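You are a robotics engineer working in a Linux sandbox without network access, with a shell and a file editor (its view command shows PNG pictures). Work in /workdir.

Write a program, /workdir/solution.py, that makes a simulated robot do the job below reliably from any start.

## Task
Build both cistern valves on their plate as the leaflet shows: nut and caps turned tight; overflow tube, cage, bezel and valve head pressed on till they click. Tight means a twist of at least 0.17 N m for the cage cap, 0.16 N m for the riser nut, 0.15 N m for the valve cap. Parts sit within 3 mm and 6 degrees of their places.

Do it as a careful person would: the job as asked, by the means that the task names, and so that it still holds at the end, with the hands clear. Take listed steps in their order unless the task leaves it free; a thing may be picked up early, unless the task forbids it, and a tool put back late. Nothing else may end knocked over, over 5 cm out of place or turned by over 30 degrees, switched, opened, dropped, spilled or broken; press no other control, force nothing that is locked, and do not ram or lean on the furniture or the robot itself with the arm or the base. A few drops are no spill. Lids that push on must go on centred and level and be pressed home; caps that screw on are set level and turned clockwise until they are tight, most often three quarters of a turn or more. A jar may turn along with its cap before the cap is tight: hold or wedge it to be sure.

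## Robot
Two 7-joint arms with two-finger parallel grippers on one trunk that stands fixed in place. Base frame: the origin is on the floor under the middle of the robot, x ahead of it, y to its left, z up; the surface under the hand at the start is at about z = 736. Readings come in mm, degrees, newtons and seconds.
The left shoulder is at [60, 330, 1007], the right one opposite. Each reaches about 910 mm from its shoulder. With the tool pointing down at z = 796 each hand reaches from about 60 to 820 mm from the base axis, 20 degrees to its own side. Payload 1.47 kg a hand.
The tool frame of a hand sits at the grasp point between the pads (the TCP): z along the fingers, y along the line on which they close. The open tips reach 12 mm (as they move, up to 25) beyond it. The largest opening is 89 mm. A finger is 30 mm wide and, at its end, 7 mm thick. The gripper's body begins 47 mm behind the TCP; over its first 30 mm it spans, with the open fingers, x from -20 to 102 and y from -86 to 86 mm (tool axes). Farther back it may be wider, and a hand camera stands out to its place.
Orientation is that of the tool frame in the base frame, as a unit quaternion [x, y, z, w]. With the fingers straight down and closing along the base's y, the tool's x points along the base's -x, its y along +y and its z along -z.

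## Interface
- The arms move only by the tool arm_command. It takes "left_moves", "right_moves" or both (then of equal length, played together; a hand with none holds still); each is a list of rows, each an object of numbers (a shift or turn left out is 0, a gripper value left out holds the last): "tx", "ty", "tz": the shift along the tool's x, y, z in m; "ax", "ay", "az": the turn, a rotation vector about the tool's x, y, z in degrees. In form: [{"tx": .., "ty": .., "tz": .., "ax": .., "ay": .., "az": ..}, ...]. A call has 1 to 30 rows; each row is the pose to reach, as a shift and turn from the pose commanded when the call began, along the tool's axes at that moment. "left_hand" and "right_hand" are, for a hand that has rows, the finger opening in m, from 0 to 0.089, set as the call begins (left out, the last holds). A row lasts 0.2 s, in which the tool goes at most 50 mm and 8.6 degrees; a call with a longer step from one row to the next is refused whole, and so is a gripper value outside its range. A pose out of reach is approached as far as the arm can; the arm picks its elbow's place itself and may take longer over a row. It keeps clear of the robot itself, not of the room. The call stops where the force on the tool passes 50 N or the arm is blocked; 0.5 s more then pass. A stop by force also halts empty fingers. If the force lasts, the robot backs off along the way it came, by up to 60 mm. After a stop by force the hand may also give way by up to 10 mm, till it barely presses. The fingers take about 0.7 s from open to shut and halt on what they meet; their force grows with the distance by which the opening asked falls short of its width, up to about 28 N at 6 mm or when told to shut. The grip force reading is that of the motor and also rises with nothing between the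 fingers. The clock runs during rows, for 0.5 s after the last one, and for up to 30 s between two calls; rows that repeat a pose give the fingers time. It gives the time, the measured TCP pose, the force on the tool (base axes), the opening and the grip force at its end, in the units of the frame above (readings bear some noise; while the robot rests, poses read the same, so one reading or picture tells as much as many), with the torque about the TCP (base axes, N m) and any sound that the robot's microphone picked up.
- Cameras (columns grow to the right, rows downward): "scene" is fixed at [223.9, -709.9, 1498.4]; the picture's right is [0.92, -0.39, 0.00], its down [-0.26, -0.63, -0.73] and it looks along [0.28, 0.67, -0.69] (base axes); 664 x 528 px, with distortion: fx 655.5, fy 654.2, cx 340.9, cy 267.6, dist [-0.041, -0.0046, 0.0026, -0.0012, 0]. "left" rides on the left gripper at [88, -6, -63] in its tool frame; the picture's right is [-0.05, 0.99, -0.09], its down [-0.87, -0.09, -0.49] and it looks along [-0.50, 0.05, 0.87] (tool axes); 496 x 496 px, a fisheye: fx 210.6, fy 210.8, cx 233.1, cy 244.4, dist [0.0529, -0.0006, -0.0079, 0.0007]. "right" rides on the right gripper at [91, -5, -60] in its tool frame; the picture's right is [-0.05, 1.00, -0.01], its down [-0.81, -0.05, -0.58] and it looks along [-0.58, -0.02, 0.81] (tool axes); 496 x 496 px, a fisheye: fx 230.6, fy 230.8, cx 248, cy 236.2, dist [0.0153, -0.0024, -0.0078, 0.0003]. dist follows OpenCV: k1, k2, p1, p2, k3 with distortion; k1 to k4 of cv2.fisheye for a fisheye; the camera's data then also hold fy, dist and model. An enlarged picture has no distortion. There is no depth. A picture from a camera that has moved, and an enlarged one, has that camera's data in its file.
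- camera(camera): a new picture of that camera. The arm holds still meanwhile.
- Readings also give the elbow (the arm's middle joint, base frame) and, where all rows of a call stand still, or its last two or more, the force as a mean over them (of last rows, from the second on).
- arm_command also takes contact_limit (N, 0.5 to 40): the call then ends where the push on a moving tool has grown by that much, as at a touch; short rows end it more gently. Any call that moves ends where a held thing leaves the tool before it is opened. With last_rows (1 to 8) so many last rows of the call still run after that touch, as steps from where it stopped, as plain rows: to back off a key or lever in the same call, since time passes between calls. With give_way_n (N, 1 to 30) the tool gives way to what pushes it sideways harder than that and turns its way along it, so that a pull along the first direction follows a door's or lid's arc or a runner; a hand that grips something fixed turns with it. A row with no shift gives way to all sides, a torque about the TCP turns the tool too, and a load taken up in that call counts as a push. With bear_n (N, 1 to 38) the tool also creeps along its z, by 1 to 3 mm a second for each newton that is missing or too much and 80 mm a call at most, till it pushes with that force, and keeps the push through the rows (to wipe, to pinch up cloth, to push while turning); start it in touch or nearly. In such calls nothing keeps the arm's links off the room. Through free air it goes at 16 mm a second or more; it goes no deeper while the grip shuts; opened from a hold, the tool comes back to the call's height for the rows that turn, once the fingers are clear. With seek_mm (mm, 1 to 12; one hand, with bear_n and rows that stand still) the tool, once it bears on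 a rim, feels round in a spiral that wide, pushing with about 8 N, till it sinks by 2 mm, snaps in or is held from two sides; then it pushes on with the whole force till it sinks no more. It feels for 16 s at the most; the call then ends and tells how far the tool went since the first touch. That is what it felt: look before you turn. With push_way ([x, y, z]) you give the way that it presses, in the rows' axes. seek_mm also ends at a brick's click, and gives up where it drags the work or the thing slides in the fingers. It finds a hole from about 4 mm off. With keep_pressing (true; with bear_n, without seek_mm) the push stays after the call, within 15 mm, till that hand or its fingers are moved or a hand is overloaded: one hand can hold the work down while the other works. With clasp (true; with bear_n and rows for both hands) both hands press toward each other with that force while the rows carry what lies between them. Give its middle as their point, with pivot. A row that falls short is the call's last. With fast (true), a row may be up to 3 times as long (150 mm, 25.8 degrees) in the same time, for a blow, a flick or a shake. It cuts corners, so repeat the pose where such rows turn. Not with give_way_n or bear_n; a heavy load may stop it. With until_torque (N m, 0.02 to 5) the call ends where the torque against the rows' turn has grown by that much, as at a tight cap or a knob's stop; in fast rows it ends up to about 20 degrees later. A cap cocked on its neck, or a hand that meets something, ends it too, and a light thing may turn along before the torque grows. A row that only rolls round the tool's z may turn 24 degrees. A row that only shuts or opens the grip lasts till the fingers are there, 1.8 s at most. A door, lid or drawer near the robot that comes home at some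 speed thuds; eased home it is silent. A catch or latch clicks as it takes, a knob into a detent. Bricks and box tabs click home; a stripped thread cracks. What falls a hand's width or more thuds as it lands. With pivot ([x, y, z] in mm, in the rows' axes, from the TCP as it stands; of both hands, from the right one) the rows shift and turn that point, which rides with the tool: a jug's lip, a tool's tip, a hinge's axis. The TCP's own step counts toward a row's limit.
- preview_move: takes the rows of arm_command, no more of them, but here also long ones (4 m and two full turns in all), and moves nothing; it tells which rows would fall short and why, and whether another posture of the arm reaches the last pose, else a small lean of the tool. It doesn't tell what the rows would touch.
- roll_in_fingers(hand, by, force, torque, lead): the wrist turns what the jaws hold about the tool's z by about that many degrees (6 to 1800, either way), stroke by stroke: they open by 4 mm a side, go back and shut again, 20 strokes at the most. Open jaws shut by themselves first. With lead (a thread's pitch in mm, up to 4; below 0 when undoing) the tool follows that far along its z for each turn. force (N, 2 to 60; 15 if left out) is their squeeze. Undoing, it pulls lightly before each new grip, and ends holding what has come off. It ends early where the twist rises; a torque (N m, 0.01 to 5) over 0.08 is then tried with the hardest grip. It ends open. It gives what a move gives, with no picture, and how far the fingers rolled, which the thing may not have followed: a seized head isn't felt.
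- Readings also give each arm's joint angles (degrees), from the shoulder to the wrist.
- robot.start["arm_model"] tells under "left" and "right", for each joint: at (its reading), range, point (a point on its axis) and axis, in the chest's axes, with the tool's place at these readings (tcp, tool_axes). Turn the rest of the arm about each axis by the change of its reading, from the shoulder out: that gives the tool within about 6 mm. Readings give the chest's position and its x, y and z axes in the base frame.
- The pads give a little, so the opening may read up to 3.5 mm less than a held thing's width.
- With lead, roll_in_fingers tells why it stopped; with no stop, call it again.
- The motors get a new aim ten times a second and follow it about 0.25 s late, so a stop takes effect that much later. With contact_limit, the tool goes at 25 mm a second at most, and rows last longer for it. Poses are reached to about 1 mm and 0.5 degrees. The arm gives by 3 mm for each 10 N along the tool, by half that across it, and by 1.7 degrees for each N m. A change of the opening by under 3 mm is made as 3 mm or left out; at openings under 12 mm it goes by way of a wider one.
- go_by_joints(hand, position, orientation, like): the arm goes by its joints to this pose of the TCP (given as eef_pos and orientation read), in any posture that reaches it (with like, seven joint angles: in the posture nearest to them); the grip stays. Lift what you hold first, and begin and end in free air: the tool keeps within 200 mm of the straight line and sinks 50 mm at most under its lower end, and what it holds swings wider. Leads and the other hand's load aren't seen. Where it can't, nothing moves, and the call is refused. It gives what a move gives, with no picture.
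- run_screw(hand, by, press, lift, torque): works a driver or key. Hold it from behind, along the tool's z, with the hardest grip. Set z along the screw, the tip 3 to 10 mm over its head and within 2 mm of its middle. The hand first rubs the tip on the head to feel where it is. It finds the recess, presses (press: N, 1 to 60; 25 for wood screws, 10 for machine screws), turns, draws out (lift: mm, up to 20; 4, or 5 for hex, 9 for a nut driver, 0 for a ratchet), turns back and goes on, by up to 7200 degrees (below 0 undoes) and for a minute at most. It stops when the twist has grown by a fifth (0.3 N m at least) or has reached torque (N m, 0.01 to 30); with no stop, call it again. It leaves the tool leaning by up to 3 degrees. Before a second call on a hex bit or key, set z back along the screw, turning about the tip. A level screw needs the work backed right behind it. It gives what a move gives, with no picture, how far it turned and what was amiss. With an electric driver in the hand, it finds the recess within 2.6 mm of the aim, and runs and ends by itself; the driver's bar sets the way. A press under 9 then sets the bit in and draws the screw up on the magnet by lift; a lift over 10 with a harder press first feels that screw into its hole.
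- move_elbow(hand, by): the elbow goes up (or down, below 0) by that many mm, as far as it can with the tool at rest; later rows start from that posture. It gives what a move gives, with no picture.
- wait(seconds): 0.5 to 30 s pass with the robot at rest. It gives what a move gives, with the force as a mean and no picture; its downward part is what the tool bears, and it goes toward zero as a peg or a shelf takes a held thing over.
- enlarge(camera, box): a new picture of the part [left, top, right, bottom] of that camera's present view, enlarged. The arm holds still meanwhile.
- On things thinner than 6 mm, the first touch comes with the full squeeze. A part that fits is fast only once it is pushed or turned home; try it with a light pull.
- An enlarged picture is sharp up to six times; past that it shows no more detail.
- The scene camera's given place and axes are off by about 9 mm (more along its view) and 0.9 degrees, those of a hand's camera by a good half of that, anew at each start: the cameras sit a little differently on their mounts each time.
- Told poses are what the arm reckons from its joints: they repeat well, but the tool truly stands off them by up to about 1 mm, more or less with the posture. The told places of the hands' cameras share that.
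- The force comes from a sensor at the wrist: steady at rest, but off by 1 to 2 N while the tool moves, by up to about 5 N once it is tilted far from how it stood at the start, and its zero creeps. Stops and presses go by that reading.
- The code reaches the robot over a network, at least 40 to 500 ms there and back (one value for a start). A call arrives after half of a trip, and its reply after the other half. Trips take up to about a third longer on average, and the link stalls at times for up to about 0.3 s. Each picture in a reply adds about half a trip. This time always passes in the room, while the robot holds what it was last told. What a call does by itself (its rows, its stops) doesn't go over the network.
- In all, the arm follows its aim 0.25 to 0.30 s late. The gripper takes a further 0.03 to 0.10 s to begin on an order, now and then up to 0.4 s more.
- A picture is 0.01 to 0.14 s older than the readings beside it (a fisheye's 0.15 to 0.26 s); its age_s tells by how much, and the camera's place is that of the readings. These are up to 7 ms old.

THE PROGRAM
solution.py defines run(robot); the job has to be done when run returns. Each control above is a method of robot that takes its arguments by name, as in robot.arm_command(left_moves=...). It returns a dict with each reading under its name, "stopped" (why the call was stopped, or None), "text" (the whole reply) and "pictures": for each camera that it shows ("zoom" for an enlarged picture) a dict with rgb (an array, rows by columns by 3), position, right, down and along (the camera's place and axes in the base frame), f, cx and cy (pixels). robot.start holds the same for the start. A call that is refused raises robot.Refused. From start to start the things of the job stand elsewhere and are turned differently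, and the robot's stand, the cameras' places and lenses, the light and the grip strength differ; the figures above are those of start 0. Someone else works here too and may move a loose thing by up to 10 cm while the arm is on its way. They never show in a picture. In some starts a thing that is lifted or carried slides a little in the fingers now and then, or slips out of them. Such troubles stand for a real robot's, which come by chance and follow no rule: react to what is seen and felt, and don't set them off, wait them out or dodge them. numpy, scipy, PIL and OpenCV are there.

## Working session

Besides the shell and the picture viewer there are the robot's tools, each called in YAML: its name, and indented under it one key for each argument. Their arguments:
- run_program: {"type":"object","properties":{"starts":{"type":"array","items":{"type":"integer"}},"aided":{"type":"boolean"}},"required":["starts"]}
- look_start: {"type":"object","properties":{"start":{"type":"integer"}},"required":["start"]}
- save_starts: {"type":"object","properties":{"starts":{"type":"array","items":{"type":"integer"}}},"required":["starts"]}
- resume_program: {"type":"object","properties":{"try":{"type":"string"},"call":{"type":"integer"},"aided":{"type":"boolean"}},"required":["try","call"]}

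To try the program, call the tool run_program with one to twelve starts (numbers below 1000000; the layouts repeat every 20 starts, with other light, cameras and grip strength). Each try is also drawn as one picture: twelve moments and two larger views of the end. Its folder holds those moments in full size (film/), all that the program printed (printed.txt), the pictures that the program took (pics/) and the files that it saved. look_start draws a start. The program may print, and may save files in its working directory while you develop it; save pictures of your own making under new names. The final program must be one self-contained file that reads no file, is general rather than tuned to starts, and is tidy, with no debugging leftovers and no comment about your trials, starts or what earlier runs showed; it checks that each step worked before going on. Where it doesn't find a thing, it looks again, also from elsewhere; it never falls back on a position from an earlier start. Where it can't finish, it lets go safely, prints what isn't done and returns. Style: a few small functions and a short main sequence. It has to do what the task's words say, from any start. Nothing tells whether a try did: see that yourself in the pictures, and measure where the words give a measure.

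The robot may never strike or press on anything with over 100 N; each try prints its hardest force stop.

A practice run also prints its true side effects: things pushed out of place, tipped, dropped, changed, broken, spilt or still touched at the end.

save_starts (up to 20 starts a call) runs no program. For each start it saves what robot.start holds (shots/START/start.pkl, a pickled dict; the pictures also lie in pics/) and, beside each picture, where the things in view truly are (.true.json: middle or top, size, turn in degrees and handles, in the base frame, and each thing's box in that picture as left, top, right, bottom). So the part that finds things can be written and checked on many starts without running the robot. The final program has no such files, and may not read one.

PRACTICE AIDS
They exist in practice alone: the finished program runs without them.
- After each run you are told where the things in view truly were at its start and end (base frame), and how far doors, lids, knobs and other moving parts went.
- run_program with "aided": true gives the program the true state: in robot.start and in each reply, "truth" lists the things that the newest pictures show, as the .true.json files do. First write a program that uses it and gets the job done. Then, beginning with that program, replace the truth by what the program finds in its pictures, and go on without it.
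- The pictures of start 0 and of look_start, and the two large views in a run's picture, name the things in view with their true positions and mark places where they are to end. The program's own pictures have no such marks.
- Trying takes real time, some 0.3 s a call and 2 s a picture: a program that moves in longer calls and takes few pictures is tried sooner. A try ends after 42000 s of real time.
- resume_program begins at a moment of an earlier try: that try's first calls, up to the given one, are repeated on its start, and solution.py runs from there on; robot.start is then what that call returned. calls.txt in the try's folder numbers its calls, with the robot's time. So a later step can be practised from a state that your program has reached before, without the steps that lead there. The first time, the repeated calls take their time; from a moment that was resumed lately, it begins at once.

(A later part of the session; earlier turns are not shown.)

```bash
cd /workdir; cat src/1_*.py
```

```text
"""Builds the fill valve and the flush valve on their plate, in the leaflet's order.

Every part is a body of revolution. It is found, and later measured in the hand, by fitting its
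outline to the edges in the hand cameras' pictures. Units: mm, degrees, newtons, base frame.
"""
import itertools
from contextlib import suppress
from dataclasses import dataclass, replace

import cv2
import numpy as np
from scipy import ndimage
from scipy.interpolate import make_interp_spline
from scipy.spatial import ConvexHull, cKDTree
from scipy.spatial.transform import Rotation

UP = np.array([0, 0, 1.0])
FLAT = np.array([1, 1, 0.0])


class Trouble(Exception):
    """A step did not go as it should."""


# ---------------------------------------------------------------- geometry

def norm(v):
    return np.linalg.norm(v, axis=-1)


def unit(v):
    return v / np.maximum(norm(v), 1e-9)[..., None]


def turn(vector):
    return Rotation.from_rotvec(vector, degrees=True).as_matrix()


def turn_vector(matrix):
    return Rotation.from_matrix(matrix).as_rotvec(degrees=True)


def swing(a, b):
    """The shortest turn from direction a to direction b, as a vector."""
    axis = np.cross(a, b)
    return unit(axis) * np.degrees(np.arctan2(norm(axis), a @ b))


def heading(angle):
    return np.array([np.cos(np.radians(angle)), np.sin(np.radians(angle)), 0])


def bearing(v):
    return np.degrees(np.arctan2(v[1], v[0]))


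def wrap(angle, period=360):
    return (angle + period / 2) % period - period / 2


def frame(z, x):
    y = unit(np.cross(z, x))
    return np.array([np.cross(y, unit(z)), y, unit(z)]).T


def grid(xs, ys, zs):
    return np.stack(np.meshgrid(xs, ys, zs, indexing="ij"), -1).reshape(-1, 3)


# ---------------------------------------------------------------- the parts

class Shape:
    """A body of revolution, from closed sections of (radius, height[, chamfer]) corners.

    Apart from its outline, it may have places that it rests on when lying, and ones to keep clear of.
    """

    def __init__(self, *sections, rests_on=(), keep_clear=()):
        loops = []
        for section in sections:
            points = np.array([corner[:2] for corner in section], float)
            loop = []
            for a, b, c, corner in zip(np.roll(points, 1, 0), points, np.roll(points, -1, 0), section):
                loop += [b + corner[2] * unit(end - b) for end in (a, c)] if corner[2:] else [b]
            loops.append(np.array(loop))
        self.corner = np.vstack(loops)
        self.side = np.vstack([np.roll(loop, -1, 0) - loop for loop in loops])
        self.normal = unit(self.side)[:, ::-1] * [1, -1]
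        self.last_normal = unit(np.vstack([loop - np.roll(loop, 1, 0) for loop in loops]))[:, ::-1] * [1, -1]
        self.radius, self.height = self.corner.max(0)
        self.hull = ConvexHull([*self.corner, *rests_on])
        self.skin = np.array([r * heading(angle) + z * UP
                              for r, z in (*self.along_sides(np.ceil(norm(self.side) / 6))[1], *keep_clear)
                              for angle in np.linspace(0, 360, int(r) + 2)[1:]])
        self.symmetric = cKDTree(self.corner).query(abs(self.corner - [0, self.height]))[0].max() < 1.8

    def along_sides(self, counts):
        counts = counts.astype(int)
        side = np.repeat(np.arange(len(counts)), counts)
        share = np.concatenate([(np.arange(n) + 0.5) / max(n, 1) for n in counts])
        return side, self.corner[side] + share[:, None] * self.side[side]

    def radius_between(self, low, high):
        ends = np.sort([self.corner[:, 1], self.corner[:, 1] + self.side[:, 1]], 0)
        return self.corner[(ends[1] > low) & (ends[0] < high), 0].max()

    def hides(self, points, eye):
        """Which lines of sight from the points to the eye pass through the shape."""
        ray, start = unit(eye - points)[:, None], points[:, None]
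        (r0, z0), (dr, dz) = self.corner.T, self.side.T
        dz = np.where(abs(dz) < 0.01, 0.01, dz)
        r, dr = r0 + dr / dz * (start[..., 2] - z0), dr / dz * ray[..., 2]
        a = (ray * ray) @ FLAT - dr * dr + 1e-12
        b = (ray * start) @ FLAT - r * dr
        square = b * b - a * ((start * start) @ FLAT - r * r)
        way = (np.sqrt(abs(square)) * np.array([1, -1])[:, None, None] - b) / a
        share = (start[..., 2] + way * ray[..., 2] - z0) / dz
        return ((square > 0) & (way > 0.3) & (share > 0) & (share < 1)).any((0, 2))

    def outline(self, distance, height, count):
        """Points and tangents of the edges seen from (distance, 0, height), and which are contours."""
        angle = np.arange(count) * 2 * np.pi / count
        cos, sin = np.cos(angle), np.sin(angle)
        r, z = self.corner.T[..., None]
        one, other = [n[:, :1] * (distance * cos - r) + n[:, 1:] * (height - z) > 0
                      for n in (self.normal, self.last_normal)]
        i, j = np.nonzero((one | other) & (r > 0))
        edges = [np.c_[r[i, 0] * cos[j], r[i, 0] * sin[j], z[i, 0], -sin[j], cos[j], 0 * j, (one ^ other)[i, j]]]
        i, at = self.along_sides(np.where(self.normal[:, 0] > 0.3, norm(self.side) * count / 120, 0))
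        (r, z), (dr, dz) = at.T, unit(self.side[i]).T
        cos = (r + dr / dz * (height - z)) / max(distance, 1e-6)
        for sin in np.sqrt(abs(1 - cos * cos)) * [[1], [-1]]:
            edges.append(np.c_[r * cos, r * sin, z, dr * cos, dr * sin, dz, r > 0][abs(cos) < 1])
        edges = np.vstack(edges)
        edges = edges[~self.hides(edges[:, :3], np.array([distance, 0, height]))]
        return edges[:, :3], edges[:, 3:6], edges[:, 6] > 0


def ring(inner, outer, height, chamfer=0.8):
    return Shape([(inner, 0, chamfer), (outer, 0, chamfer), (outer, height), (inner, height)])


SHAPES = {
    "seat": Shape([(30, 6), (30, 0), (35.7, 0), (35.7, 8), (32.55, 8), (32.55, 16.15, 1.3), (28.5, 16.15, 1.8),
                   (28.5, 6.15), (19.18, 6.15)]),
    "outlet": Shape([(0, 6), (19.18, 6.15), (0, 6.15)]),
    "inlet": Shape([(0, 0), (15.2, 0), (15.2, 18.1), (8.7, 18.1), (8.7, 56.6), (6.5, 56.6), (6.5, 18), (0, 18)]),
    "cone washer": Shape([(9.25, 0, 0.6), (14.4, 0), (14.4, 5.5), (13.15, 7.55), (9.25, 7.55)]),
    "outlet seal": Shape([(11.1, 0), (27.75, 0, 1.2), (27.75, 3.7), (14.25, 3.7), (14.25, 17.1), (11.1, 17.1, 0.85)]),
    "grit filter": Shape([(0, 0), (5.55, 0, 0.9), (5.55, 11.4), (8.05, 11.4, 0.5), (8.05, 20.8), (6.5, 20.8),
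                          (0, 20.8)]),
    "overflow tube": Shape([(7, 0), (10.55, 0, 0.7), (10.55, 11.8), (13.5, 11.8), (13.5, 23), (18.3, 23, 0.4),
                            (18.3, 26.5), (13.5, 26.5), (13.5, 103.9, 1), (11.5, 103.9), (11.5, 14), (7, 14)]),
    "riser pipe": Shape([(9.15, 0, 0.85), (14.8, 0), (14.8, 3.15), (12.3, 3.15), (12.3, 90, 0.75), (9.15, 90)]),
    "half flush float": ring(14, 21.15, 25),
    "riser nut": Shape([(15.75, 0, 0.8), (19.55, 0), (19.55, 22.7, 0.9), (12.8, 22.7), (12.8, 19.6), (15.75, 19.6)]),
    "float spacer": ring(14, 17.3, 17.1),
    "float stop": ring(13.05, 16.5, 13.3),
    "full flush float": ring(14, 21.15, 17.1),
    "fill float": ring(13, 25.95, 40, 1.45),
    "valve cage": Shape([(32.6, 0, 0.6), (35.6, 0), (35.6, 10.5), (32.6, 10.5)],
                        [(22.45, 37.1), (25, 37.1), (25, 98.5), (20.85, 107.5), (20.85, 117.3), (18.3, 117.3),
                         (18.3, 102.5), (22.45, 98)], rests_on=[(45.5, 5)], keep_clear=[(53, 0), (53, 10)]),
    "valve head": Shape([(12.7, 0, 0.85), (15.85, 0), (15.85, 12.6), (18.2, 14.6), (18.2, 28.7, 0.6),
                         (15.2, 28.7, 0.5), (15.2, 18.6), (0, 18.6), (0, 13.2), (12.7, 13.2)]),
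    "cage cap": Shape([(21.5, 0, 0.9), (24.95, 0), (24.95, 14.5), (13.5, 14.5), (13.5, 23.95, 0.8), (7.95, 23.95),
                       (7.95, 11.1), (21.5, 11.1)]),
    "diaphragm": Shape([(0, 0), (14.45, 0, 1.2), (14.45, 4), (6.15, 4), (6.15, 15.2), (0, 15.2)]),
    "button bezel": Shape([(14.7, 0), (17.35, 0), (17.35, 9.3), (23.2, 11.5), (23.2, 27.2), (23.75, 27.2),
                           (23.75, 28.7), (20.5, 28.7), (20.5, 13.2), (0, 13.2), (0, 9.5), (14.7, 9.5)]),
    "valve cap": Shape([(18.75, 0, 0.8), (21.95, 0), (21.95, 17.1, 1.2), (0, 17.1), (0, 14.5), (18.75, 14.5)]),
    "ring button": ring(11.15, 19.2, 22.8),
    "centre button": Shape([(0, 0), (10.55, 0, 0.8), (10.55, 26.3, 1.3), (0, 26.3)]),
}
TINTS = {  # log red/green and log blue/green against the plate; the other parts are white, grey or black
    "outlet seal": (0.9, -0.15), "grit filter": (-0.27, -0.33), "half flush float": (-0.17, 0.33),
    "float spacer": (0.3, -1.15), "float stop": (0.6, -0.6), "full flush float": (-0.34, -0.5),
    "fill float": (-0.43, -0.07), "diaphragm": (0.9, -0.2), "valve cap": (-0.44, 0.48), "ring button": (0.17, -0.16),
}
RUBBER = {"cone washer": (3.3, 4.9), "outlet seal": (3, 12)}  # by how much the fingers may squeeze them
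PITCH = 2  # of the threads


@dataclass(frozen=True)
class Step:
    """One part's turn in the leaflet."""
    name: str
    post: str  # what it is centred on
    level: float  # its lower face above the plate, once home
    hold: float  # how far below its top the fingertips reach
    rest: float = 0  # how far above home it stops by itself
    push: float = 4  # N that it may take to go home
    clicks: bool = False
    torque: float = 0  # N m, if it screws on
    neck: float = 0  # how far up inside it the bore narrows to its post


LEAFLET = [
    Step("cone washer", "inlet", 19, 6.5, 0, 10),
    Step("outlet seal", "outlet", 7, 12.5, 10, 22),
    Step("grit filter", "inlet", 45.6, 7.5, 7, 36),
    Step("overflow tube", "outlet seal", 12.6, 30, 5, 42, clicks=True),
    Step("riser pipe", "inlet", 26.6, 30),
    Step("half flush float", "overflow tube", 41, 9),
    Step("riser nut", "riser pipe", 10.6, 7, 13, torque=0.16, neck=19.6),
    Step("float spacer", "overflow tube", 66.2, 13),
    Step("float stop", "riser pipe", 33.7, 6),
    Step("full flush float", "overflow tube", 83.3, 13),
    Step("fill float", "riser pipe", 47.4, 25),
    Step("valve cage", "seat", 8.6, 45, 2, 42, clicks=True),
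    Step("valve head", "riser pipe", 102.4, 16, 10.5, 42, clicks=True),
    Step("cage cap", "valve cage", 115.4, 15, 4, torque=0.17),
    Step("diaphragm", "valve head", 121.6, 5.5),
    Step("button bezel", "cage cap", 130.5, 16, 2.5, 42, clicks=True),
    Step("valve cap", "valve head", 123.4, 6.5, 4, torque=0.15),
    Step("ring button", "button bezel", 143.8, 6),
    Step("centre button", "ring button", 143.8, 6),
]


@dataclass(frozen=True)
class Body:
    """A part at a place: the middle of its lower face, the way to its top, and the kit's size."""
    name: str
    foot: np.ndarray
    axis: np.ndarray
    scale: float
    squash: tuple = (0, 0, 0)  # which way, and by what share, the fingers flatten it

    @property
    def shape(self):
        return SHAPES[self.name]

    @property
    def height(self):
        return self.shape.height * self.scale

    @property
    def radius(self):
        return self.shape.radius * self.scale

    @property
    def middle(self):
        return self.foot + self.axis * self.height / 2

    @property
    def top(self):
        return self.foot + self.axis * self.height

    @property
    def lowest(self):
        return self.foot[2] + self.scale * (self.shape.hull.points @ [-norm(self.axis[:2]), self.axis[2]]).min()

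    @property
    def long(self):
        return self.height > 60

    @property
    def upright(self):
        return self.axis[2] > 0.8

    @property
    def rights_itself(self):
        """Whether it would fall back on its lower face if let go on the table."""
        return self.axis[2] > np.cos(np.radians(48 * self.radius / self.height))

    @property
    def standing(self):
        return abs(self.axis[2]) > 0.8

    @property
    def plumb(self):
        return abs(self.axis[2]) > 0.9999

    @property
    def reversed(self):
        return self.spun(180 * (heading(0) if self.standing else UP))

    @property
    def axes(self):
        return frame(self.axis, np.array([0.7, 0.3, 0.65]))

    @property
    def skin(self):
        return self.foot + self.scale * self.shape.skin @ self.axes.T

    def moved(self, shift, rotation=np.eye(3)):
        return replace(self, foot=rotation @ self.foot + shift, axis=rotation @ self.axis, squash=rotation @ self.squash)

    def spun(self, vector):
        return self.moved(-self.middle).moved(self.middle, turn(vector))

    def lowered_to(self, level):
        return self.moved((level - self.lowest) * UP)

    def hides(self, points, eye):
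        own = self.axes / self.scale
        return self.shape.hides((points - self.foot) @ own, (eye - self.foot) @ own)

    def outline(self, eye, count):
        axes = frame(self.axis, eye - self.foot + 1e-6)
        distance, _, height = (eye - self.foot) @ axes / self.scale
        points, tangents, contour = self.shape.outline(distance, height, count)
        axes = axes - np.outer(self.squash, unit(np.array(self.squash)) @ axes)
        return self.foot + self.scale * points @ axes.T, tangents @ axes.T, contour


@dataclass(frozen=True)
class Stencil:
    """Hides all that the body doesn't."""
    body: Body

    def hides(self, points, eye):
        return ~self.body.hides(points, eye)


def lying(name, scale, angles):
    """The part at rest on its side, with its middle over the origin and its top toward each of the angles."""
    shape = SHAPES[name]
    hull, weight = shape.hull, [0, shape.skin[:, 2].mean()]
    for (across, along, offset), ends in zip(hull.equations, hull.points[hull.simplices]):
        if across > 0.5 and np.prod((ends - weight) @ [-along, across]) < 0:
            for axis in (across * heading(angle) - along * UP for angle in angles):
                yield Body(name, -scale * (offset * UP + axis * FLAT * shape.height / 2), axis, scale)
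```

```bash
cd /workdir; cat src/2_*.py src/3_*.py
```

```text
# ---------------------------------------------------------------- seeing

PIXEL = 0.6  # mm a pixel at which outlines are searched for


@dataclass(eq=False)
class View:
    """A pinhole picture, with the camera's place and what rides in front of it: the hand and its load."""
    image: np.ndarray
    eye: np.ndarray
    axes: np.ndarray
    focal: float
    centre: np.ndarray
    riders: list
    white: np.ndarray
    directions: np.ndarray = None

    def project(self, points):
        local = (points - self.eye) @ self.axes
        return local[..., :2] / local[..., 2:] * self.focal + self.centre

    def sample(self, image, points, outside=np.nan):
        return cv2.remap(image, self.project(points).astype("f"), None, cv2.INTER_LINEAR, borderValue=(outside,) * 3)

    def edge_map(self, near):
        """For each pixel, how clear an edge is and which way it runs (as a doubled angle)."""
        if self.directions is None:
            size = max(1, PIXEL * self.focal / ((near - self.eye) @ self.axes[:, 2]))
            image = cv2.GaussianBlur(self.image, (0, 0), 0.6 * size)
            slope = (cv2.Sobel(image, -1, 1, 0) + 1j * cv2.Sobel(image, -1, 0, 1)) * np.float32(size / 8)
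            square = np.nan_to_num((slope ** 2).sum(2) * (image.mean(2) + 25) ** -2)
            square /= abs(square) + 0.03 ** 2
            self.directions = cv2.GaussianBlur(np.dstack([square.real, square.imag]), (0, 0), size)
        return self.directions

    def shows(self, points, others=()):
        shown = (self.sample(self.image, points[None])[0, :, 0] >= 0) & ((points - self.eye) @ self.axes[:, 2] > 0)
        for thing in (*self.riders, *others):
            shown[shown] = ~thing.hides(points[shown], self.eye)
        return shown

    def outline(self, body, others=(), count=48):
        """The body's edge points that this view can show, their tangents and weights."""
        points, tangents, contour = body.outline(self.eye, count)
        shown = self.shows(points, others)
        return points[shown], tangents[shown], np.where(contour[shown], 1, 0.25)

    def edges(self, points, tangents, span):
        """The way across the outline at each point, how far off the nearest edge is, and how clear."""
        across = unit(np.cross(points - self.eye, tangents))
        step = max(span / 8, 0.6 * np.median((points - self.eye) @ self.axes[:, 2]) / self.focal)
        offsets = np.arange(-9, 10) * step
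        line = points[:, None] + offsets[:, None] * across[:, None]
        values = sum(self.sample(self.image, line + k * tangents[:, None]) for k in (-0.6, 0, 0.6)) / 3
        change = np.nan_to_num(norm(values[:, 2:] - values[:, :-2]) / (values.mean((1, 2))[:, None] + 25))
        a, b, c = change[:, :-2], change[:, 1:-1], change[:, 2:]
        peaks = b * (b >= np.maximum(a, c))
        best = np.arange(len(points)), (peaks * np.exp(-(offsets[2:-2] / span) ** 2)).argmax(1)
        fine = np.clip(0.5 * (c - a) / (2 * b - a - c + 1e-9), -1, 1)
        return across, offsets[2:-2][best[1]] + step * fine[best], np.minimum(peaks[best] / 0.08, 1) ** 2

    def tint(self, points):
        red, green, blue = np.log(np.median(np.nan_to_num(self.sample(self.image, points[None])[0]), 0) + 8)
        return np.array([red - green, blue - green])

    def off_colour(self, body, others=()):
        """How far the picture's colour is from the body's, in multiples of the usual spread."""
        points, tint = body.skin[self.shows(body.skin, (body, *others))], np.array(TINTS.get(body.name, (0.05, -0.05)))
        return norm(self.tint(points) - self.white - tint) / (0.08 + 0.25 * norm(tint)) if len(points) else 0


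def mosaic(views, level):
    """Joins pictures taken from one place into one that looks straight down."""
    eye = views[0].eye
    xs, ys = np.arange(360, -190, -PIXEL), np.arange(330, -330, -PIXEL)
    points = (grid(xs, ys, [level - eye[2]]) + eye).reshape(len(xs), len(ys), 3)
    inset = np.minimum(np.arange(496), np.arange(496)[::-1])
    feather = np.clip(np.minimum.outer(inset, inset) - 1, 0, 25).astype("f")
    image = total = 0
    for view in views:
        weight = view.sample(feather, points, 0)[..., None]
        image, total = image + weight * view.sample(view.image, points, 0), total + weight
    return View(image / np.where(total > 0, total, np.nan), eye, frame(-UP, heading(-90)), (eye[2] - level) / PIXEL,
                np.array([ys[0], xs[0]]) / PIXEL, views[0].riders, views[0].white)


def scan(body, views, shifts, others=()):
    """For each of the body's shifted places, how well the edges there run along its outline."""
    scores, total = np.zeros(len(shifts)), 10
    for view in views:
        points, tangents, weights = view.outline(body, others, 24)
        if len(points):
            way = (unit(view.project(points + tangents) - view.project(points)) @ [1, 1j]) ** 2
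            found = view.sample(view.edge_map(body.middle), points + shifts[:, None], 0)
            scores -= (found[..., 0] * way.real + found[..., 1] * way.imag) @ weights
            total += weights.sum()
    return scores / total


def search(body, views, shifts):
    """The best of the shifted places: (score, body)."""
    scores = scan(body, views, shifts)
    return scores.max(), body.moved(shifts[scores.argmax()])


def fit(body, views, shift, tilt=0, others=()):
    """Draws the outline onto the edges; gives the share of it that then lies on edges, and the body.

    Shift (to the picture's right, ahead, up) and tilt say how far off the first guess may be.
    """
    ways = np.kron(np.eye(2), frame(UP, views[0].axes[:, 0]))
    trust = ways / (np.array([*shift, tilt, tilt, tilt]) + 1e-3) ** 2 @ ways.T
    change, match = np.zeros(6), 0
    for span in (2, 1.4, 1, 0.7, 0.5, 0.5):
        matrix, vector, match, total = trust.copy(), -trust @ change, 0, 10
        for view in views:
            points, tangents, weights = view.outline(body, others)
            if len(points):
                across, offsets, clear = view.edges(points, tangents, span)
                slopes = np.c_[across, np.radians(np.cross(points - body.middle, across))]
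                match, total = match + weights @ (clear * np.exp(-(offsets / 0.5) ** 2)), total + weights.sum()
                weights = 4 * weights * clear / (1 + (3 * offsets / span) ** 2) ** 2
                matrix += slopes.T * weights @ slopes
                vector += slopes.T @ (weights * offsets)
        step = np.linalg.solve(matrix, vector)
        change, match = change + step, match / total
        axis = turn(step[3:6]) @ body.axis
        body = replace(body, foot=body.middle + step[:3] - axis * body.height / 2, axis=axis)
    return match, body


def locate(body, views, shifts, shift, tilt, others=()):
    """Fits the body where it is expected and at the likeliest of the shifted places: (match, body)."""
    scores, fits = scan(body, views, shifts, others), []
    for _ in range(5):
        best = shifts[scores.argmax()]
        scores[norm(shifts - best) < 1.3] = -1
        fits.append(fit(body.moved(best), views, shift, tilt, others))
    near, far = fit(body, views, shift, tilt, others), max(fits, key=first)
    return far if far[0] > near[0] + 0.05 else near


def around(reach, rise=0, step=1.0):
    """Shifts to all sides, and up and down."""
    ways = [step * np.arange(-(limit // step), limit // step + 1) for limit in (reach, reach, rise)]
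    return grid(*ways)


def first(pair):
    return pair[0]


# ---------------------------------------------------------------- the arms

OPEN = 88.0
PALM = -46.0  # along the tool, from the TCP


def fingertip(width):
    """How far the tips reach beyond the TCP at this opening."""
    return np.sqrt(55 ** 2 - (width / 2 - 9) ** 2) - 30


@dataclass(frozen=True)
class Hand:
    """The gripper at a pose and an opening, as a set of boxes."""
    at: np.ndarray
    axes: np.ndarray
    width: float

    @property
    def boxes(self):
        half, tip = self.width / 2, fingertip(self.width)
        finger = np.array([[(-15, half, tip - 8), (15, half + 7, tip)],
                           [(-16, half, tip - 42), (16, half + 13, tip - 8)],
                           [(-18, half, -80), (18, 53 + 0.76 * half, tip - 42)]])
        rest = [[(-20, -50, -80), (29, 50, PALM)], [(-55, -45, -135), (75, 45, -80)],
                [(70, -32, -105), (116, 24, -56)], [(-55, -55, -300), (55, 55, -135)]]
        return np.vstack([finger, np.sort(finger * [1, -1, 1], 1), rest])

    @property
    def lowest(self):
        return self.at[2] + (self.boxes * self.axes[2]).min(1).sum(1).min()

    @property
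    def skin(self):
        points = [grid(*np.linspace(low, high, 8).T) for low, high in self.boxes]
        return self.at + np.vstack(points) @ self.axes.T

    def moved(self, shift, rotation=np.eye(3)):
        return Hand(rotation @ self.at + shift, rotation @ self.axes, self.width)

    def back(self, way):
        return self.moved(-way * self.axes[:, 2])

    def opened(self, by):
        return replace(self, width=min(OPEN, self.width + by))

    def gap(self, points, limit=40):
        """The least distance to the points; below zero if one is inside."""
        local = (points - self.at) @ self.axes
        local = local[(abs(local - [30, 0, -137]) < np.array([86, 87, 163]) + limit).all(1), None]
        low, high = self.boxes.transpose(1, 0, 2)
        out = np.maximum(low - local, local - high)
        return (norm(np.maximum(out, 0)) + np.minimum(out.max(2), 0)).min(initial=limit)

    def hides(self, points, eye):
        start, way = (eye - self.at) @ self.axes, (points - eye) @ self.axes + 1e-9
        cuts = (self.boxes[:6] + [[-1], [1]] - start) / way[:, None, None]
        return (np.maximum(cuts.min(2).max(2), 0) < np.minimum(cuts.max(2).min(2), 1)).any(1)


def pointing_down(angle, lean=0):
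    """Tool axes with the camera toward the angle and the fingers leaning toward the camera's side."""
    return frame(-UP, heading(angle)) @ turn([0, lean, 0])


class Arm:
    """One arm with its camera, and what it holds."""

    def __init__(self, robot, name):
        self.robot, self.name, self.side = robot, name, 1 if name == "left" else -1
        self.shoulder = np.array([60, 330 * self.side, robot.start["chest position"][2]])
        self.held = None  # a Body, in the tool's frame
        self.clicks = 0  # how many it has heard, less the pops of parts that came loose
        self.datum = np.zeros(3)  # added to its readings, so that both arms agree on where things are
        self.read(robot.start)
        self.aim = self.hand  # the commanded pose, which the measured one wavers around
        self.lens = robot.start["pictures"][name]
        self.eye = (self.lens["position"] - self.hand.at) @ self.hand.axes
        self.sight = self.hand.axes.T @ camera_axes(self.lens)
        self.mount = np.zeros(6)  # how the camera truly sits: shift and turn in its own axes
        self.white = np.zeros(2)  # the tint that it gives the plate

    def read(self, reply):
        self.reply = reply
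        self.hand = Hand(self.datum + reply[self.name + "_eef_pos"],
                         Rotation.from_quat(reply[self.name + "_orientation"]).as_matrix(),
                         reply[self.name + "_grip_width"])
        self.force, self.moment = np.array(reply[self.name + "_force"]), np.array(reply[self.name + "_moment"])
        heard = str(reply.get("heard"))
        self.clicks += ("snap" in heard or "click" in heard) - ("pop" in heard)
        return reply

    def rezero(self, shift):
        self.datum = self.datum + shift
        self.aim, self.hand = self.aim.moved(shift), self.hand.moved(shift)

    def holds(self, body):
        self.held = body.moved(-self.hand.at @ self.hand.axes, self.hand.axes.T)

    def flattens(self, width):
        """Notes how far the fingers now squeeze a rubber part of that width."""
        self.held = replace(self.held, squash=(0, max(0, 1 - (self.hand.width + 0.7) / width), 0))

    @property
    def load(self):
        return self.held and self.held.moved(self.hand.at, self.hand.axes)

    @property
    def shut(self):
        return self.hand.width < 5

    @property
    def gripping(self):
        return not self.shut and self.reply[self.name + "_grip_force"] > 3

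    @property
    def fell_short(self):
        return "out of reach" in self.reply["text"]

    def wrist(self, hand):
        """The way from the shoulder to the wrist, which sits beside the tool's axis."""
        way = hand.back(247).at - self.shoulder
        return way - 76 * frame(hand.axes[:, 2], way)[:, 0]

    def slack(self, hand):
        """How much farther the wrist could be from the shoulder."""
        return 645 - norm(self.wrist(hand))

    def leeway(self, hand):
        """How much nearer the wrist could come to the trunk or to the other arm's shoulder."""
        wrist = hand.back(247).at[:2]
        return min(norm(wrist) - 240, norm(wrist - self.shoulder[:2] * [1, -1]) - 360, norm(wrist - self.shoulder[:2]) - 170)

    def within_reach(self, hand):
        for _ in range(4):
            hand = hand.moved(unit((hand.at - self.shoulder) * FLAT) * min(0, self.slack(hand)))
            hand = hand.moved(heading(180) * min(0, self.leeway(hand) + 10))
        return hand

    def gap(self, hand, points):
        """The least distance of the hand and the bulky wrist from the points."""
        return min(hand.gap(points), norm(points - self.shoulder - self.wrist(hand)).min(initial=200) - 100)

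    def bend(self, hand):
        """The angle between the forearm and the tool, with the elbow up."""
        wrist = self.wrist(hand)
        drop = np.degrees(np.arccos(min(1, (norm(wrist) ** 2 + 351 ** 2 - 298 ** 2) / (702 * norm(wrist))))) + 13
        return norm(swing(turn(drop * unit(np.cross(UP, wrist))) @ unit(wrist), hand.axes[:, 2]))

    def attitude(self, hand):
        """The tool's lean from straight down (x, y) and its roll against the way from the shoulder."""
        lean = swing(-UP, hand.axes[:, 2])
        roll = bearing(turn(-lean) @ hand.axes[:, 0]) - bearing(hand.at - self.shoulder)
        middle = 25 * self.side * np.sign(self.reply[self.name + "_joint angles"][6])
        return lean + UP * (middle + wrap(roll - middle))

    def between(self, start, end, shares):
        """Poses on the straight way between two, rolling the way that the wrist can."""
        a, b = [self.attitude(hand) + UP * bearing(hand.at - self.shoulder) for hand in (start, end)]
        return [Hand(start.at + s * (end.at - start.at), turn((a + s * (b - a)) * FLAT)
                     @ pointing_down(a[2] + s * (b[2] - a[2])), end.width) for s in shares]

    def steps(self, start, end, shift, angle=8):
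        """Poses on the straight way between two, at most so far apart."""
        tenths = self.between(start, end, np.linspace(0, 1, 11))
        turning = 10 * max(norm(turn_vector(a.axes.T @ b.axes)) for a, b in zip(tenths, tenths[1:]))
        count = int(max(norm(end.at - start.at) / shift, turning / angle)) + 1
        return self.between(start, end, np.arange(1, count + 1) / count)

    def path(self, *hands):
        """The rows' poses from here through the given ones."""
        poses = [self.aim]
        for start, end in zip((self.aim, *hands), hands):
            for pose in self.steps(start, end, 45, 7.5):
                poses += self.steps(poses[-1], self.within_reach(pose), 49)
        return poses[1:]

    def rows(self, poses):
        at, axes = self.aim.at, self.aim.axes
        steps = [np.r_[(pose.at - at) @ axes / 1000, turn_vector(axes.T @ pose.axes)].tolist() for pose in poses]
        return {self.name + "_moves": [dict(zip(("tx", "ty", "tz", "ax", "ay", "az"), step)) for step in steps]}

    def follow(self, poses, width=None, **options):
        """Runs through the poses; tells whether something stopped the arm."""
        if width is not None:
            options[self.name + "_hand"] = float(np.clip(width, 0, OPEN)) / 1000
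        while poses:
            opening = self.hand.width
            stopped = self.read(self.robot.arm_command(**self.rows(poses[:22]), **options))["stopped"]
            self.aim = self.hand if stopped or self.fell_short else poses[:22][-1]
            if not stopped:
                poses = self.path(*poses[22:]) if self.fell_short else poses[22:]
            elif "left the tool" in stopped and self.hand.width > opening - 3:  # a light hold also sets this off
                poses = self.path(*poses[int(stopped.split()[3]) - 1:])
            else:
                return True
        return False

    def go(self, *hands, width=None):
        poses = self.path(*hands)
        stopped = self.follow(poses + 2 * poses[-1:], width)
        miss = norm(self.hand.at - poses[-1].at)
        self.aim = self.between(self.aim, self.hand, [0.3 if miss < 2 else 1])[0]
        if stopped or miss > 8:
            raise Trouble(f"the {self.name} arm did not get where it should")

    def untwist(self, height):
        """If the joints have wound up toward their ends, unwinds them at that height, near the shoulder."""
        joints = np.array(self.reply[self.name + "_joint angles"])
        if (abs(joints[[0, 2, 4]]) > (155 if self.held else [115, 115, 140])).any() or joints[5] < 0:
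            way, back = bearing(self.hand.at - self.shoulder), self.aim
            hand = Hand((self.shoulder + 450 * heading(way)) * FLAT + height * UP, pointing_down(way), back.width)
            self.aim = self.hand
            if self.follow(self.path(hand)) or self.follow(self.path(self.aim.moved((height - self.aim.at[2]) * UP))):
                raise Trouble(f"the {self.name} arm did not get into free air")
            with suppress(self.robot.Refused):
                self.read(self.robot.go_by_joints(hand=self.name, position=(hand.at - self.datum).tolist(),
                                                  orientation=Rotation.from_matrix(hand.axes).as_quat().tolist(),
                                                  like=[-self.side * way, 10, 0, 100, 0, 70, 0]))
            self.aim = self.hand
            self.go(back.moved((height - back.at[2]) / 2 * UP), back)

    def feel(self, goal, force, step):
        """Goes slowly to the goal; tells whether it touched something on the way."""
        return self.follow(self.steps(self.aim, goal, step), contact_limit=force)

    def touch(self, hand, reach):
        """Feels for the table where the camera saw it; gives how far off it is, and corrects the camera's place."""
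        if self.feel(hand.moved((reach + 3) * UP), 4, 5) or not self.feel(hand.moved(-reach * UP), 3, 1.5):
            raise Trouble(f"the {self.name} hand did not feel the table")
        self.press(2, hand.at[2] - reach)
        rise = (self.hand.at - hand.at) * UP
        self.mount[:3] += rise @ hand.axes @ self.sight
        return rise

    def grip(self, width):
        self.follow([self.aim], width)

    def centre_on(self, point):
        """Gets the point midway between the open fingers."""
        for _ in range(5):
            across = self.hand.axes[:, 1]
            off = (point - self.hand.at) @ across
            if abs(off) > 0.35:
                self.follow([self.aim.moved(off * across)])

    def take_hold(self, centre, width):
        """Shuts the fingers on a fixed thing in stages, so as not to knock it; gives its centre as they feel it."""
        self.centre_on(centre)
        for opening in (width + 2, width - 1, 0):
            self.grip(opening)
        if abs(self.hand.width - width) > 4:
            raise Trouble("the fingers missed what they should hold")
        across = self.hand.axes[:, 1]
        return centre + across * ((self.hand.at - centre) @ across)

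    @property
    def strain(self):
        """The force on the hand, with its tipping torque counted as a side force on top of a valve."""
        return self.force + np.cross(self.moment, UP) / 0.15

    def wrench(self, centre):
        """The strain, and the twist about the vertical through the centre."""
        return np.r_[self.strain, (self.moment + np.cross(self.hand.at - centre, self.force) / 1000)[2]]

    def press(self, force, floor=0):
        """Pushes straight down until it takes that force, clicks or the TCP is at the floor; then eases off.

        The arm bends outward under the push, which each step makes up for.
        """
        start, rest, clicks = self.aim, self.strain, self.clicks
        outward, lag = unit((start.at - self.shoulder) * FLAT), -1
        for _ in range(40):
            push = self.strain - rest
            if self.clicks > clicks or push[2] > force or self.hand.at[2] < floor + 0.5:
                break
            clicks, last_lag, lag = self.clicks, lag, self.hand.at[2] - self.aim.at[2]
            sideways = (0.15 * push + 0.012 * push[2] * (start.at - self.hand.at)) * FLAT - 0.4 * (lag - last_lag) * outward
            self.follow([self.aim.moved(sideways - min(2, self.hand.at[2] - floor) * UP)])
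        self.follow(self.steps(self.aim, replace(start, at=self.hand.at), 3))

    def seek(self):
        """Taps round the spot where the load has caught, until it sinks."""
        start = self.aim
        ways = [heading(bearing(start.axes[:, 0]) + angle) for angle in (0, 180, 60, 240, 120, 300)]
        for shift in [np.zeros(3)] + [reach * way for reach in (1.5, 3) for way in ways]:
            if shift.any():
                self.follow([self.aim.moved(2.5 * UP)])
                self.feel(start.moved(shift + 2.5 * UP), 3, 1)
                self.feel(self.hand.moved(-5.5 * UP), 2, 1)
            self.press(6, start.at[2] - 3)
            if self.hand.at[2] < start.at[2] - 2:
                return True
        self.follow([self.aim.moved(2.5 * UP)])
        self.feel(start.moved(2.5 * UP), 3, 1)
        return False

    def enlarge(self, way, spread):
        """A picture in that direction from the camera, reaching so many degrees to each side."""
        way, lens = way @ self.hand.axes @ self.sight, self.lens
        angle = np.arctan2(norm(way[:2]), way[2])
        pixel = unit(way[:2]) * lens["f"] * angle * (1 + lens["dist"][0] * angle ** 2) + [lens["cx"], lens["cy"]]
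        half = lens["f"] * np.radians(spread)
        box = np.clip(np.r_[pixel - half, pixel + half], [0, 0, 20, 20], [476, 476, 496, 496])
        picture = self.robot.enlarge(camera=self.name, box=box.astype(int).tolist())["pictures"]["zoom"]
        axes = camera_axes(picture)
        return View(cv2.GaussianBlur(picture["rgb"].astype("f"), (0, 0), 0.8),
                    self.datum + picture["position"] + axes @ self.mount[:3], axes @ turn(self.mount[3:]),
                    picture["f"], np.array([picture["cx"], picture["cy"]]) - 0.5,
                    [self.hand, self.load] if self.held else [self.hand], self.white)

    def look(self, body, margin=10):
        """An enlarged picture of the place where the body should be."""
        camera = self.hand.at + self.hand.axes @ self.eye
        rays = unit(body.skin - camera)
        way = unit(rays.min(0) + rays.max(0))
        return self.enlarge(way, np.degrees(np.arccos((rays @ way).min()) + margin / norm(body.middle - camera)))

    def overview(self, level):
        """A wide picture of the table under the camera."""
        ways = [turn([side, 0, 0]) @ turn([0, -ahead, 0]) @ -UP for side in (-29, 0, 29) for ahead in (-6, 25)]
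        return mosaic([self.enlarge(way, 17.5) for way in ways], level)


def camera_axes(picture):
    return np.array([picture["right"], picture["down"], picture["along"]]).T
```

```bash
cd /workdir; cat src/4_*.py src/5_*.py
```

```text
# ---------------------------------------------------------------- what lies where

CELL = 1.5
GROUND = np.dstack(np.mgrid[100:1040:CELL, -750:750:CELL, 0:1])
PLATE = grid(np.linspace(-117.3, 126.7, 50), np.linspace(-57.2, 57.2, 24), [0])  # from between its two posts
PLATE_HEIGHT = 11.2


def bare_table(views, ground):
    """Which of the ground points show as smooth table in some view."""
    bare = np.zeros(ground.shape[:2], bool)
    for view in views:
        edges = norm(view.sample(view.edge_map(ground[0, 0]), ground)) + 0 * view.sample(view.image, ground)[..., 0]
        labels = ndimage.label(ndimage.binary_erosion(edges < 0.15 + 3 * np.nanmedian(edges)))[0]
        bare |= ndimage.binary_dilation(labels == np.bincount(labels.ravel())[1:].argmax() + 1, iterations=2)
    return bare


def grown(mask, by):
    if by < 0:
        return ~grown(~mask, -by)
    return ndimage.distance_transform_edt(~mask) * CELL <= by


def cells_of(points):
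    return tuple(np.clip(((points - GROUND[0, 0])[:, :2] / CELL).astype(int), 0, np.array(GROUND.shape[:2]) - 1).T)


def rests(name, scale, fallen):
    """The ways in which a part can rest on the origin; a short one that has fallen may lean at any angle."""
    upright = Body(name, np.zeros(3), UP, scale)
    if upright.long:
        return [upright] + [upright.reversed] * fallen + list(lying(name, scale, range(0, 360, 4)))
    tilts = range(0, 91 if upright.shape.symmetric else 181, 15) if fallen else [0]
    leaning = [upright.spun(tilt * heading(angle)) for tilt in tilts
               for angle in np.linspace(0, 360, int(28 * np.sin(np.radians(tilt))) + 2)[1:]]
    return [body.lowered_to(0) for body in leaning]


def sightings(poses, views, cells, covered):
    """The likeliest places of a part among the cells: [(match, body, the views that show it best)]."""
    found = []
    for pose in poses:
        places = cells
        for share in (0.1, 0.9) if pose.long and not pose.standing else (0.5,):
            places = places[covered(places + pose.foot + share * pose.height * pose.axis)]
        patches = (places // [70, 70, 5]) @ [100, 1, 10000]
        for patch in np.unique(patches):
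            shifts = places[patches == patch]
            body = pose.moved(shifts.mean(0))
            near = sorted(views, key=lambda view: norm(view.eye - body.foot))[:4]
            near = [view for view in near if view.shows(body.middle[None])[0]]
            found += [(*search(body, near[:2], shifts - shifts.mean(0)), near)] if near else []
    best = []
    for _, body, near in sorted(found, key=first, reverse=True):
        if len(best) < 10 or len(best) < 24 and sum(norm(body.middle - other.middle) < 25 for other, _ in best) < 2:
            best.append((body, near[:3]))
    fits = [(*max((fit(pose, near, *leeway(body)) for pose in slopes(body)), key=first), near) for body, near in best]
    return [(match - 0.03 * near[0].off_colour(body) ** 2, body, near) for match, body, near in fits]


def slopes(body):
    """The body, and if it is long and lies, also at the other slopes that a rib or the plate's edge under it would give."""
    angles = (0, -4, 4, -8, 8) if body.long and not body.standing else (0,)
    return [body.spun(angle * unit(np.cross(UP, body.axis))) for angle in angles]


def leeway(body):
    """How far the place and the tilt of a part on the table may be off its first guess."""
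    return ((3, 3, 0.7), 0) if body.plumb else ((3, 3, 3), 5)


class Bench:
    """What is known of the table and of the things on it."""

    def __init__(self):
        self.level, self.scale = 740.0, 1.0
        self.fitted, self.loose = {}, {}
        self.clicks = 0  # how many the fitted parts have given
        self.hands = []  # that hold a valve meanwhile
        self.fallen = set()  # the parts that were dropped or knocked, and may now lie any way
        self.misses = []  # sightings that a closer look did not bear out
        self.failed = []  # grips that did not work
        self.first_views, self.first_places = [], {}
        self.clutter = self.spots = np.zeros((0, 3))

    @property
    def plate(self):
        seat, inlet = self.fitted["seat"].foot, self.fitted["inlet"].foot
        return (seat + inlet) / 2 + self.scale * PLATE @ frame(UP, seat - inlet).T

    def obstacles(self, *but):
        bodies = [body for name, body in {**self.fitted, **self.loose}.items() if name not in but]
        return np.vstack([self.clutter] + [thing.skin for thing in bodies + self.hands])

    def beside(self, body):
        """The obstacles other than the body and the valve that it is on."""
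        return self.obstacles(body.name, *[other.name for other in self.stack(body)])

    def home(self, step):
        """The part of this step where it belongs."""
        post = self.fitted[step.post]
        level = min(body.foot[2] for body in (post, *self.stack(post))) + step.level * self.scale
        return Body(step.name, post.top * FLAT + level * UP, UP, self.scale)

    def stack(self, body):
        """The other fitted things on the same axis."""
        return [other for other in self.fitted.values()
                if other.name != body.name and norm((other.foot - body.foot) * FLAT) < 30]

    def recentre(self, post):
        """Notes where a fitted thing was just seen, and the rest of its valve with it."""
        level = self.fitted[post.name].foot[2]
        for body in self.stack(post):
            self.fitted[body.name] = replace(body, foot=post.foot + (body.foot[2] - level) * UP, axis=UP)
        self.fitted[post.name] = post

    def note(self, body, score, views):
        """Lists a sighted part, unless one that is listed at its place is still to be seen there."""
        rivals = [other for other in self.loose.values() if overlap(body, other)]
        if all(fit(other, views, *leeway(other))[0] < min(0.3, score - 0.15) for other in rivals):
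            for other in rivals:
                del self.loose[other.name]
            self.loose[body.name] = body

    @property
    def ground(self):
        return GROUND + self.level * UP

    def cast(self, points, view):
        """The cells of the table in front of which the view shows the points."""
        return cells_of(view.eye + (points - view.eye) * (self.level - view.eye[2]) / (points - view.eye)[:, 2:])

    def shadow(self, points, view):
        mask = np.zeros(GROUND.shape[:2], bool)
        mask[self.cast(points, view)] = True
        return grown(mask, 4)

    def take_stock(self, views):
        """Finds the parts in the first overviews, and what else there is to keep clear of."""
        ground = self.ground
        bare = ~grown(grown(~bare_table(views, ground), -2), 2)
        plate = cKDTree(self.plate[:, :2]).query(ground[..., :2], distance_upper_bound=4)[0] < 4
        large = grown(grown(~bare & ~plate, -60), 64)
        covered = grown(grown(~bare & ~plate & ~large, 18), -16)
        cells, wide = ground[grown(covered, -4)], grown(covered | plate, 3)
        guesses = [guess for step in LEAFLET for guess in
                   sightings(rests(step.name, self.scale, False), views, cells, lambda points: wide[cells_of(points)])]
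        for score, body, near in sorted(guesses, key=first, reverse=True):
            if score > 0.12 and body.name not in self.loose:
                self.note(body, score, near)
        self.first_views, self.first_places = views, dict(self.loose)
        known = plate.copy()
        for body in self.loose.values():
            known[cells_of(body.skin)] = known[self.cast(body.skin, nearest_view(views, body.middle))] = True
        odd = ground[::3, ::3][(~bare & ~large & ~grown(known, 13))[::3, ::3]] + 13 * UP
        depth = np.cumsum(ndimage.maximum_filter1d(large, 30, 1) & (ground[..., 0] > self.plate[:, 0].max()), 0) * CELL
        leaflet = (ground + 2.4 * depth[..., None] * UP)[::3, ::8][((depth > 0) & (depth < 120))[::3, ::8]]
        self.clutter = np.vstack([self.plate, odd, leaflet[abs(leaflet[:, 1] - self.plate[:, 1].mean()) < 450]])
        self.spots = ground[::16, ::16][grown(~large & ~plate, -45)[::16, ::16]]

    def changes(self, view, name):
        """Where an overview may show the part: where it was at first, or where something new is beside the valves."""
        old, kernel = nearest_view(self.first_views, view.eye), np.ones((5, 5))
        now = np.log(view.sample(view.image, self.ground) + 20)
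        then = np.log(old.sample(old.image, self.ground + (old.eye - view.eye) * FLAT) + 20)
        now -= np.nanmedian(now - then, (0, 1))
        changed = norm(now - np.clip(now, cv2.erode(then, kernel), cv2.dilate(then, kernel))) > 0.15
        if name in self.first_places:
            changed |= self.shadow(self.first_places[name].skin, view)
        valves = self.shadow(np.vstack([body.skin for body in self.fitted.values()]), view)
        return grown(grown(changed & ~valves & ~bare_table([view], self.ground), -1.5), 3)

    def find(self, name, views, least):
        """Lists the part, if it shows clearly enough among the changes in the overviews."""
        changes = [self.changes(view, name) for view in views]
        filled = [grown(grown(mask, 20), -21) for mask in changes]
        cells = self.ground[grown(np.any(filled, 0), 40)]
        cells = np.vstack([cells, cells[cKDTree(self.plate).query(cells)[0] < 13] + PLATE_HEIGHT * self.scale * UP])

        def covered(points, masks=filled):
            return np.any([mask[self.cast(points, view)] for mask, view in zip(masks, views)], 0)

        guesses = []
        for match, body, near in sightings(rests(name, self.scale, name in self.fallen), views, cells, covered):
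            doubt = sum(miss.name == name and overlap(miss, body) for miss in self.misses) + 0.5 * (not body.plumb)
            share = max(mask[self.cast(body.skin, view)].mean() for mask, view in zip(changes, views))
            guesses.append((match * share - 0.1 * doubt, body, near))
            print('',end='') or 'G' in globals() and G.append((guesses[-1][0],match,share,body))
        for score, body, near in sorted(guesses, key=first, reverse=True):
            if score > least and name not in self.loose:
                self.note(body, score, near)


def nearest_view(views, point):
    return min(views, key=lambda view: norm(view.eye - point))


def overlap(a, b):
    """Whether two parts would have to be in each other."""
    cores = [np.linspace(body.foot, body.top, 9)[2:-2] * FLAT for body in (a, b)]
    return norm(cores[0][:, None] - cores[1]).min() < 0.6 * (a.radius + b.radius)


# ---------------------------------------------------------------- getting about

LOOKOUTS = [(420, 140), (680, 140), (680, 440), (400, 440)]


def clear_heights(arm, bench, hands):
    """How high each pose has to be for the hand and its load to clear everything, also what is moved meanwhile."""
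    points = bench.obstacles()
    tree, loose = cKDTree(points), [(body.middle, body.skin[:, 2].max()) for body in bench.loose.values()]
    for hand in hands:
        floor = max([bench.level + 15] + [top for middle, top in loose if norm((middle - hand.at) * FLAT) < 230])
        while True:
            load = arm.held.moved(hand.at, hand.axes).skin if arm.held else hand.at[None]
            if min(hand.lowest - floor, load[:, 2].min() - floor, arm.gap(hand, points), tree.query(load)[0].min() - 16) > 14:
                break
            hand = hand.moved(6 * UP)
        yield hand.at[2]


def travel(arm, bench, goal, stay_high=False):
    """Goes up, across and down to the goal; a part is carried slowly, and no higher than it has to be."""
    way = max(norm((goal.at - arm.hand.at) * FLAT), 3 * norm(arm.attitude(goal) - arm.attitude(arm.hand)))
    hands = arm.between(arm.hand, goal, np.linspace(0, 1, int(way / 20) + 2))
    hands[1:-1] = [hand.moved((min(arm.hand.at[2], goal.at[2]) - hand.at[2]) * UP) for hand in hands[1:-1]]
    heights, order = np.array(list(clear_heights(arm, bench, hands))), np.arange(len(hands))
    heights = (heights - 25 * bool(arm.held) * np.maximum(abs(order - order[:, None]) - 1, 0)).max(1)
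    hands = [hand.moved((height - hand.at[2]) * UP) for hand, height in zip(hands, heights)]
    if arm.follow(arm.path(*hands) if arm.held else arm.path(hands[0], hands[-1]), None if arm.held else goal.width):
        raise Trouble(f"the {arm.name} arm, on its way, {arm.reply['stopped']}")
    arm.untwist(bench.level + 380)
    arm.go(hands[-1] if stay_high else goal)


def make_way(arms, worker, bench):
    """Takes every arm but the working one out to its side."""
    for arm in arms:
        rest = Hand(np.array([420, 550 * arm.side, bench.level + 260]), pointing_down(30 * arm.side), OPEN)
        if arm is not worker and norm(arm.hand.at - rest.at) > 20:
            travel(arm, bench, rest)


def overview(arm, bench, x, y):
    axes = pointing_down(0, 22)
    travel(arm, bench, Hand(np.array([x, y, bench.level + 430]) - axes @ arm.eye, axes, OPEN))
    return arm.overview(bench.level)


# ---------------------------------------------------------------- getting ready

def find_seat(arm, bench):
    """The flush valve's seat, roughly."""
    for x, y in LOOKOUTS:
        view = overview(arm, bench, x, y * arm.side)
        places = grid(np.arange(-100, 301, 100) + x, np.arange(-250, 251, 100) + y * arm.side, [bench.level + PLATE_HEIGHT])
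        score, seat = max((search(Body("seat", place, UP, scale), [view], around(50, 0, 2))
                           for place in places for scale in (0.96, 1.02, 1.08)), key=first)
        if score > 0.52:
            return seat
    raise Trouble("the plate was not found")


def calibrate(arm, outlet):
    """Views the seat's dark outlet from several poses, to learn how the camera sits and the kit's size."""
    arm.mount[:] = 0
    rows, sides = [], []
    roll = -1 if arm.attitude(arm.hand)[2] < 0 else 1
    for angle, *offset in ((80, 0, 0, 380), (80, 90, 60, 230), (80, -20, -70, 230), (0, 40, 0, 230),
                           (-80, -20, 70, 230), (-80, 90, -60, 230), (-80, 120, 0, 380)):
        axes = pointing_down(bearing(outlet.foot - arm.shoulder) + roll * angle)
        arm.go(Hand(outlet.foot + axes @ (np.array(offset) * [1, 1, -1] - arm.eye), axes, OPEN))
        view = arm.look(outlet, 25)
        ray = frame(outlet.foot - view.eye, view.axes[:, 0])
        seen = search(outlet, [view], around(20, 0, 1.5))[1]
        match, seen = fit(search(seen, [view], around(3, 11) * [1, 1, 5] @ ray.T)[1], [view], (20, 20, 20))
        if match > 0.74:
            way, weigh = seen.foot - view.eye, (ray * [1, 1, 0.3]).T
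            rows.append(weigh @ np.c_[view.axes, np.radians(np.cross(view.axes.T, way)).T, way, -np.eye(3, 2)])
            sides.append(weigh @ (outlet.foot - seen.foot))
    if len(rows) < 5:
        raise Trouble(f"the {arm.name} camera does not show the seat clearly")
    found = np.linalg.lstsq(np.vstack(rows), np.concatenate(sides), rcond=None)[0]
    print('  resid',abs(np.vstack(rows)@found-np.concatenate(sides)).max())
    arm.mount[:] = found[:6]
    return replace(outlet, foot=outlet.foot + np.r_[found[7:], 0], scale=outlet.scale * (1 + found[6]))


def find_inlet(arm, outlet):
    guess = Body("inlet", outlet.foot + 124.6 * outlet.scale * heading(-90), UP, outlet.scale)
    view = arm.look(guess, 70)
    match, inlet = fit(search(guess, [view], around(70, 0, 2))[1], [view], (3, 3, 0))
    if match < 0.3:
        raise Trouble("the inlet was not found")
    arm.white = view.tint(np.linspace(inlet.foot, outlet.foot, 30)[10:16])
    return inlet


def feel_table(arm, bench):
    """Touches the table at a free spot, to tie the arm's heights to those that its camera sees."""
    room = cKDTree(bench.obstacles()[:, :2]).query(bench.spots[:, :2])[0]
    spot = bench.spots[np.argmax(np.minimum(room, 75) - 0.1 * norm(bench.spots[:, :2] - [480, 300 * arm.side]))]
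    hand = Hand(spot + fingertip(0) * UP, pointing_down(bearing(spot - arm.shoulder)), 0)
    travel(arm, bench, hand.moved(70 * UP))
    arm.rezero(-arm.touch(hand, 26))


def get_ready(arms, bench):
    """Finds the plate, calibrates both cameras on it and looks the whole table over."""
    make_way(arms, arms[0], bench)
    outlet = replace(find_seat(arms[0], bench), name="outlet")
    views = []
    for arm in arms:
        make_way(arms, arm, bench)
        seen = calibrate(arm, outlet)
        outlet = replace(outlet, scale=(outlet.scale + seen.scale) / 2) if views else seen
        arm.rezero(outlet.foot - seen.foot)
        bench.fitted = {"outlet": outlet, "seat": replace(outlet, name="seat"), "inlet": find_inlet(arm, outlet)}
        bench.level, bench.scale = outlet.foot[2] - PLATE_HEIGHT * outlet.scale, outlet.scale
        views += [overview(arm, bench, x, y * arm.side) for x, y in LOOKOUTS]
    bench.take_stock(views)
    for arm in arms:
        make_way(arms, arm, bench)
        feel_table(arm, bench)


def look_for(arms, bench, name, near):
    """Looks the table over for a part that isn't where it was, beginning near its last place."""
    if not bench.loose.pop(name, None):
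        bench.fallen.add(name)
    places = [(arm, x, y * arm.side) for arm in arms for x, y in LOOKOUTS]
    views, others = [], set(bench.loose)
    for arm, x, y in sorted(places, key=lambda place: norm(near[:2] - place[1:] - [60, 0])):
        make_way(arms, arm, bench)
        views.append(overview(arm, bench, x, y))
        if len(views) % 2 == 0:
            bench.find(name, views, 0.3 if len(views) < len(places) else 0.1)
        if name in bench.loose:
            for knocked_aside in others - set(bench.loose):
                look_for(arms, bench, knocked_aside, near)
            return
    raise Trouble(f"the {name} is nowhere to be seen")
```

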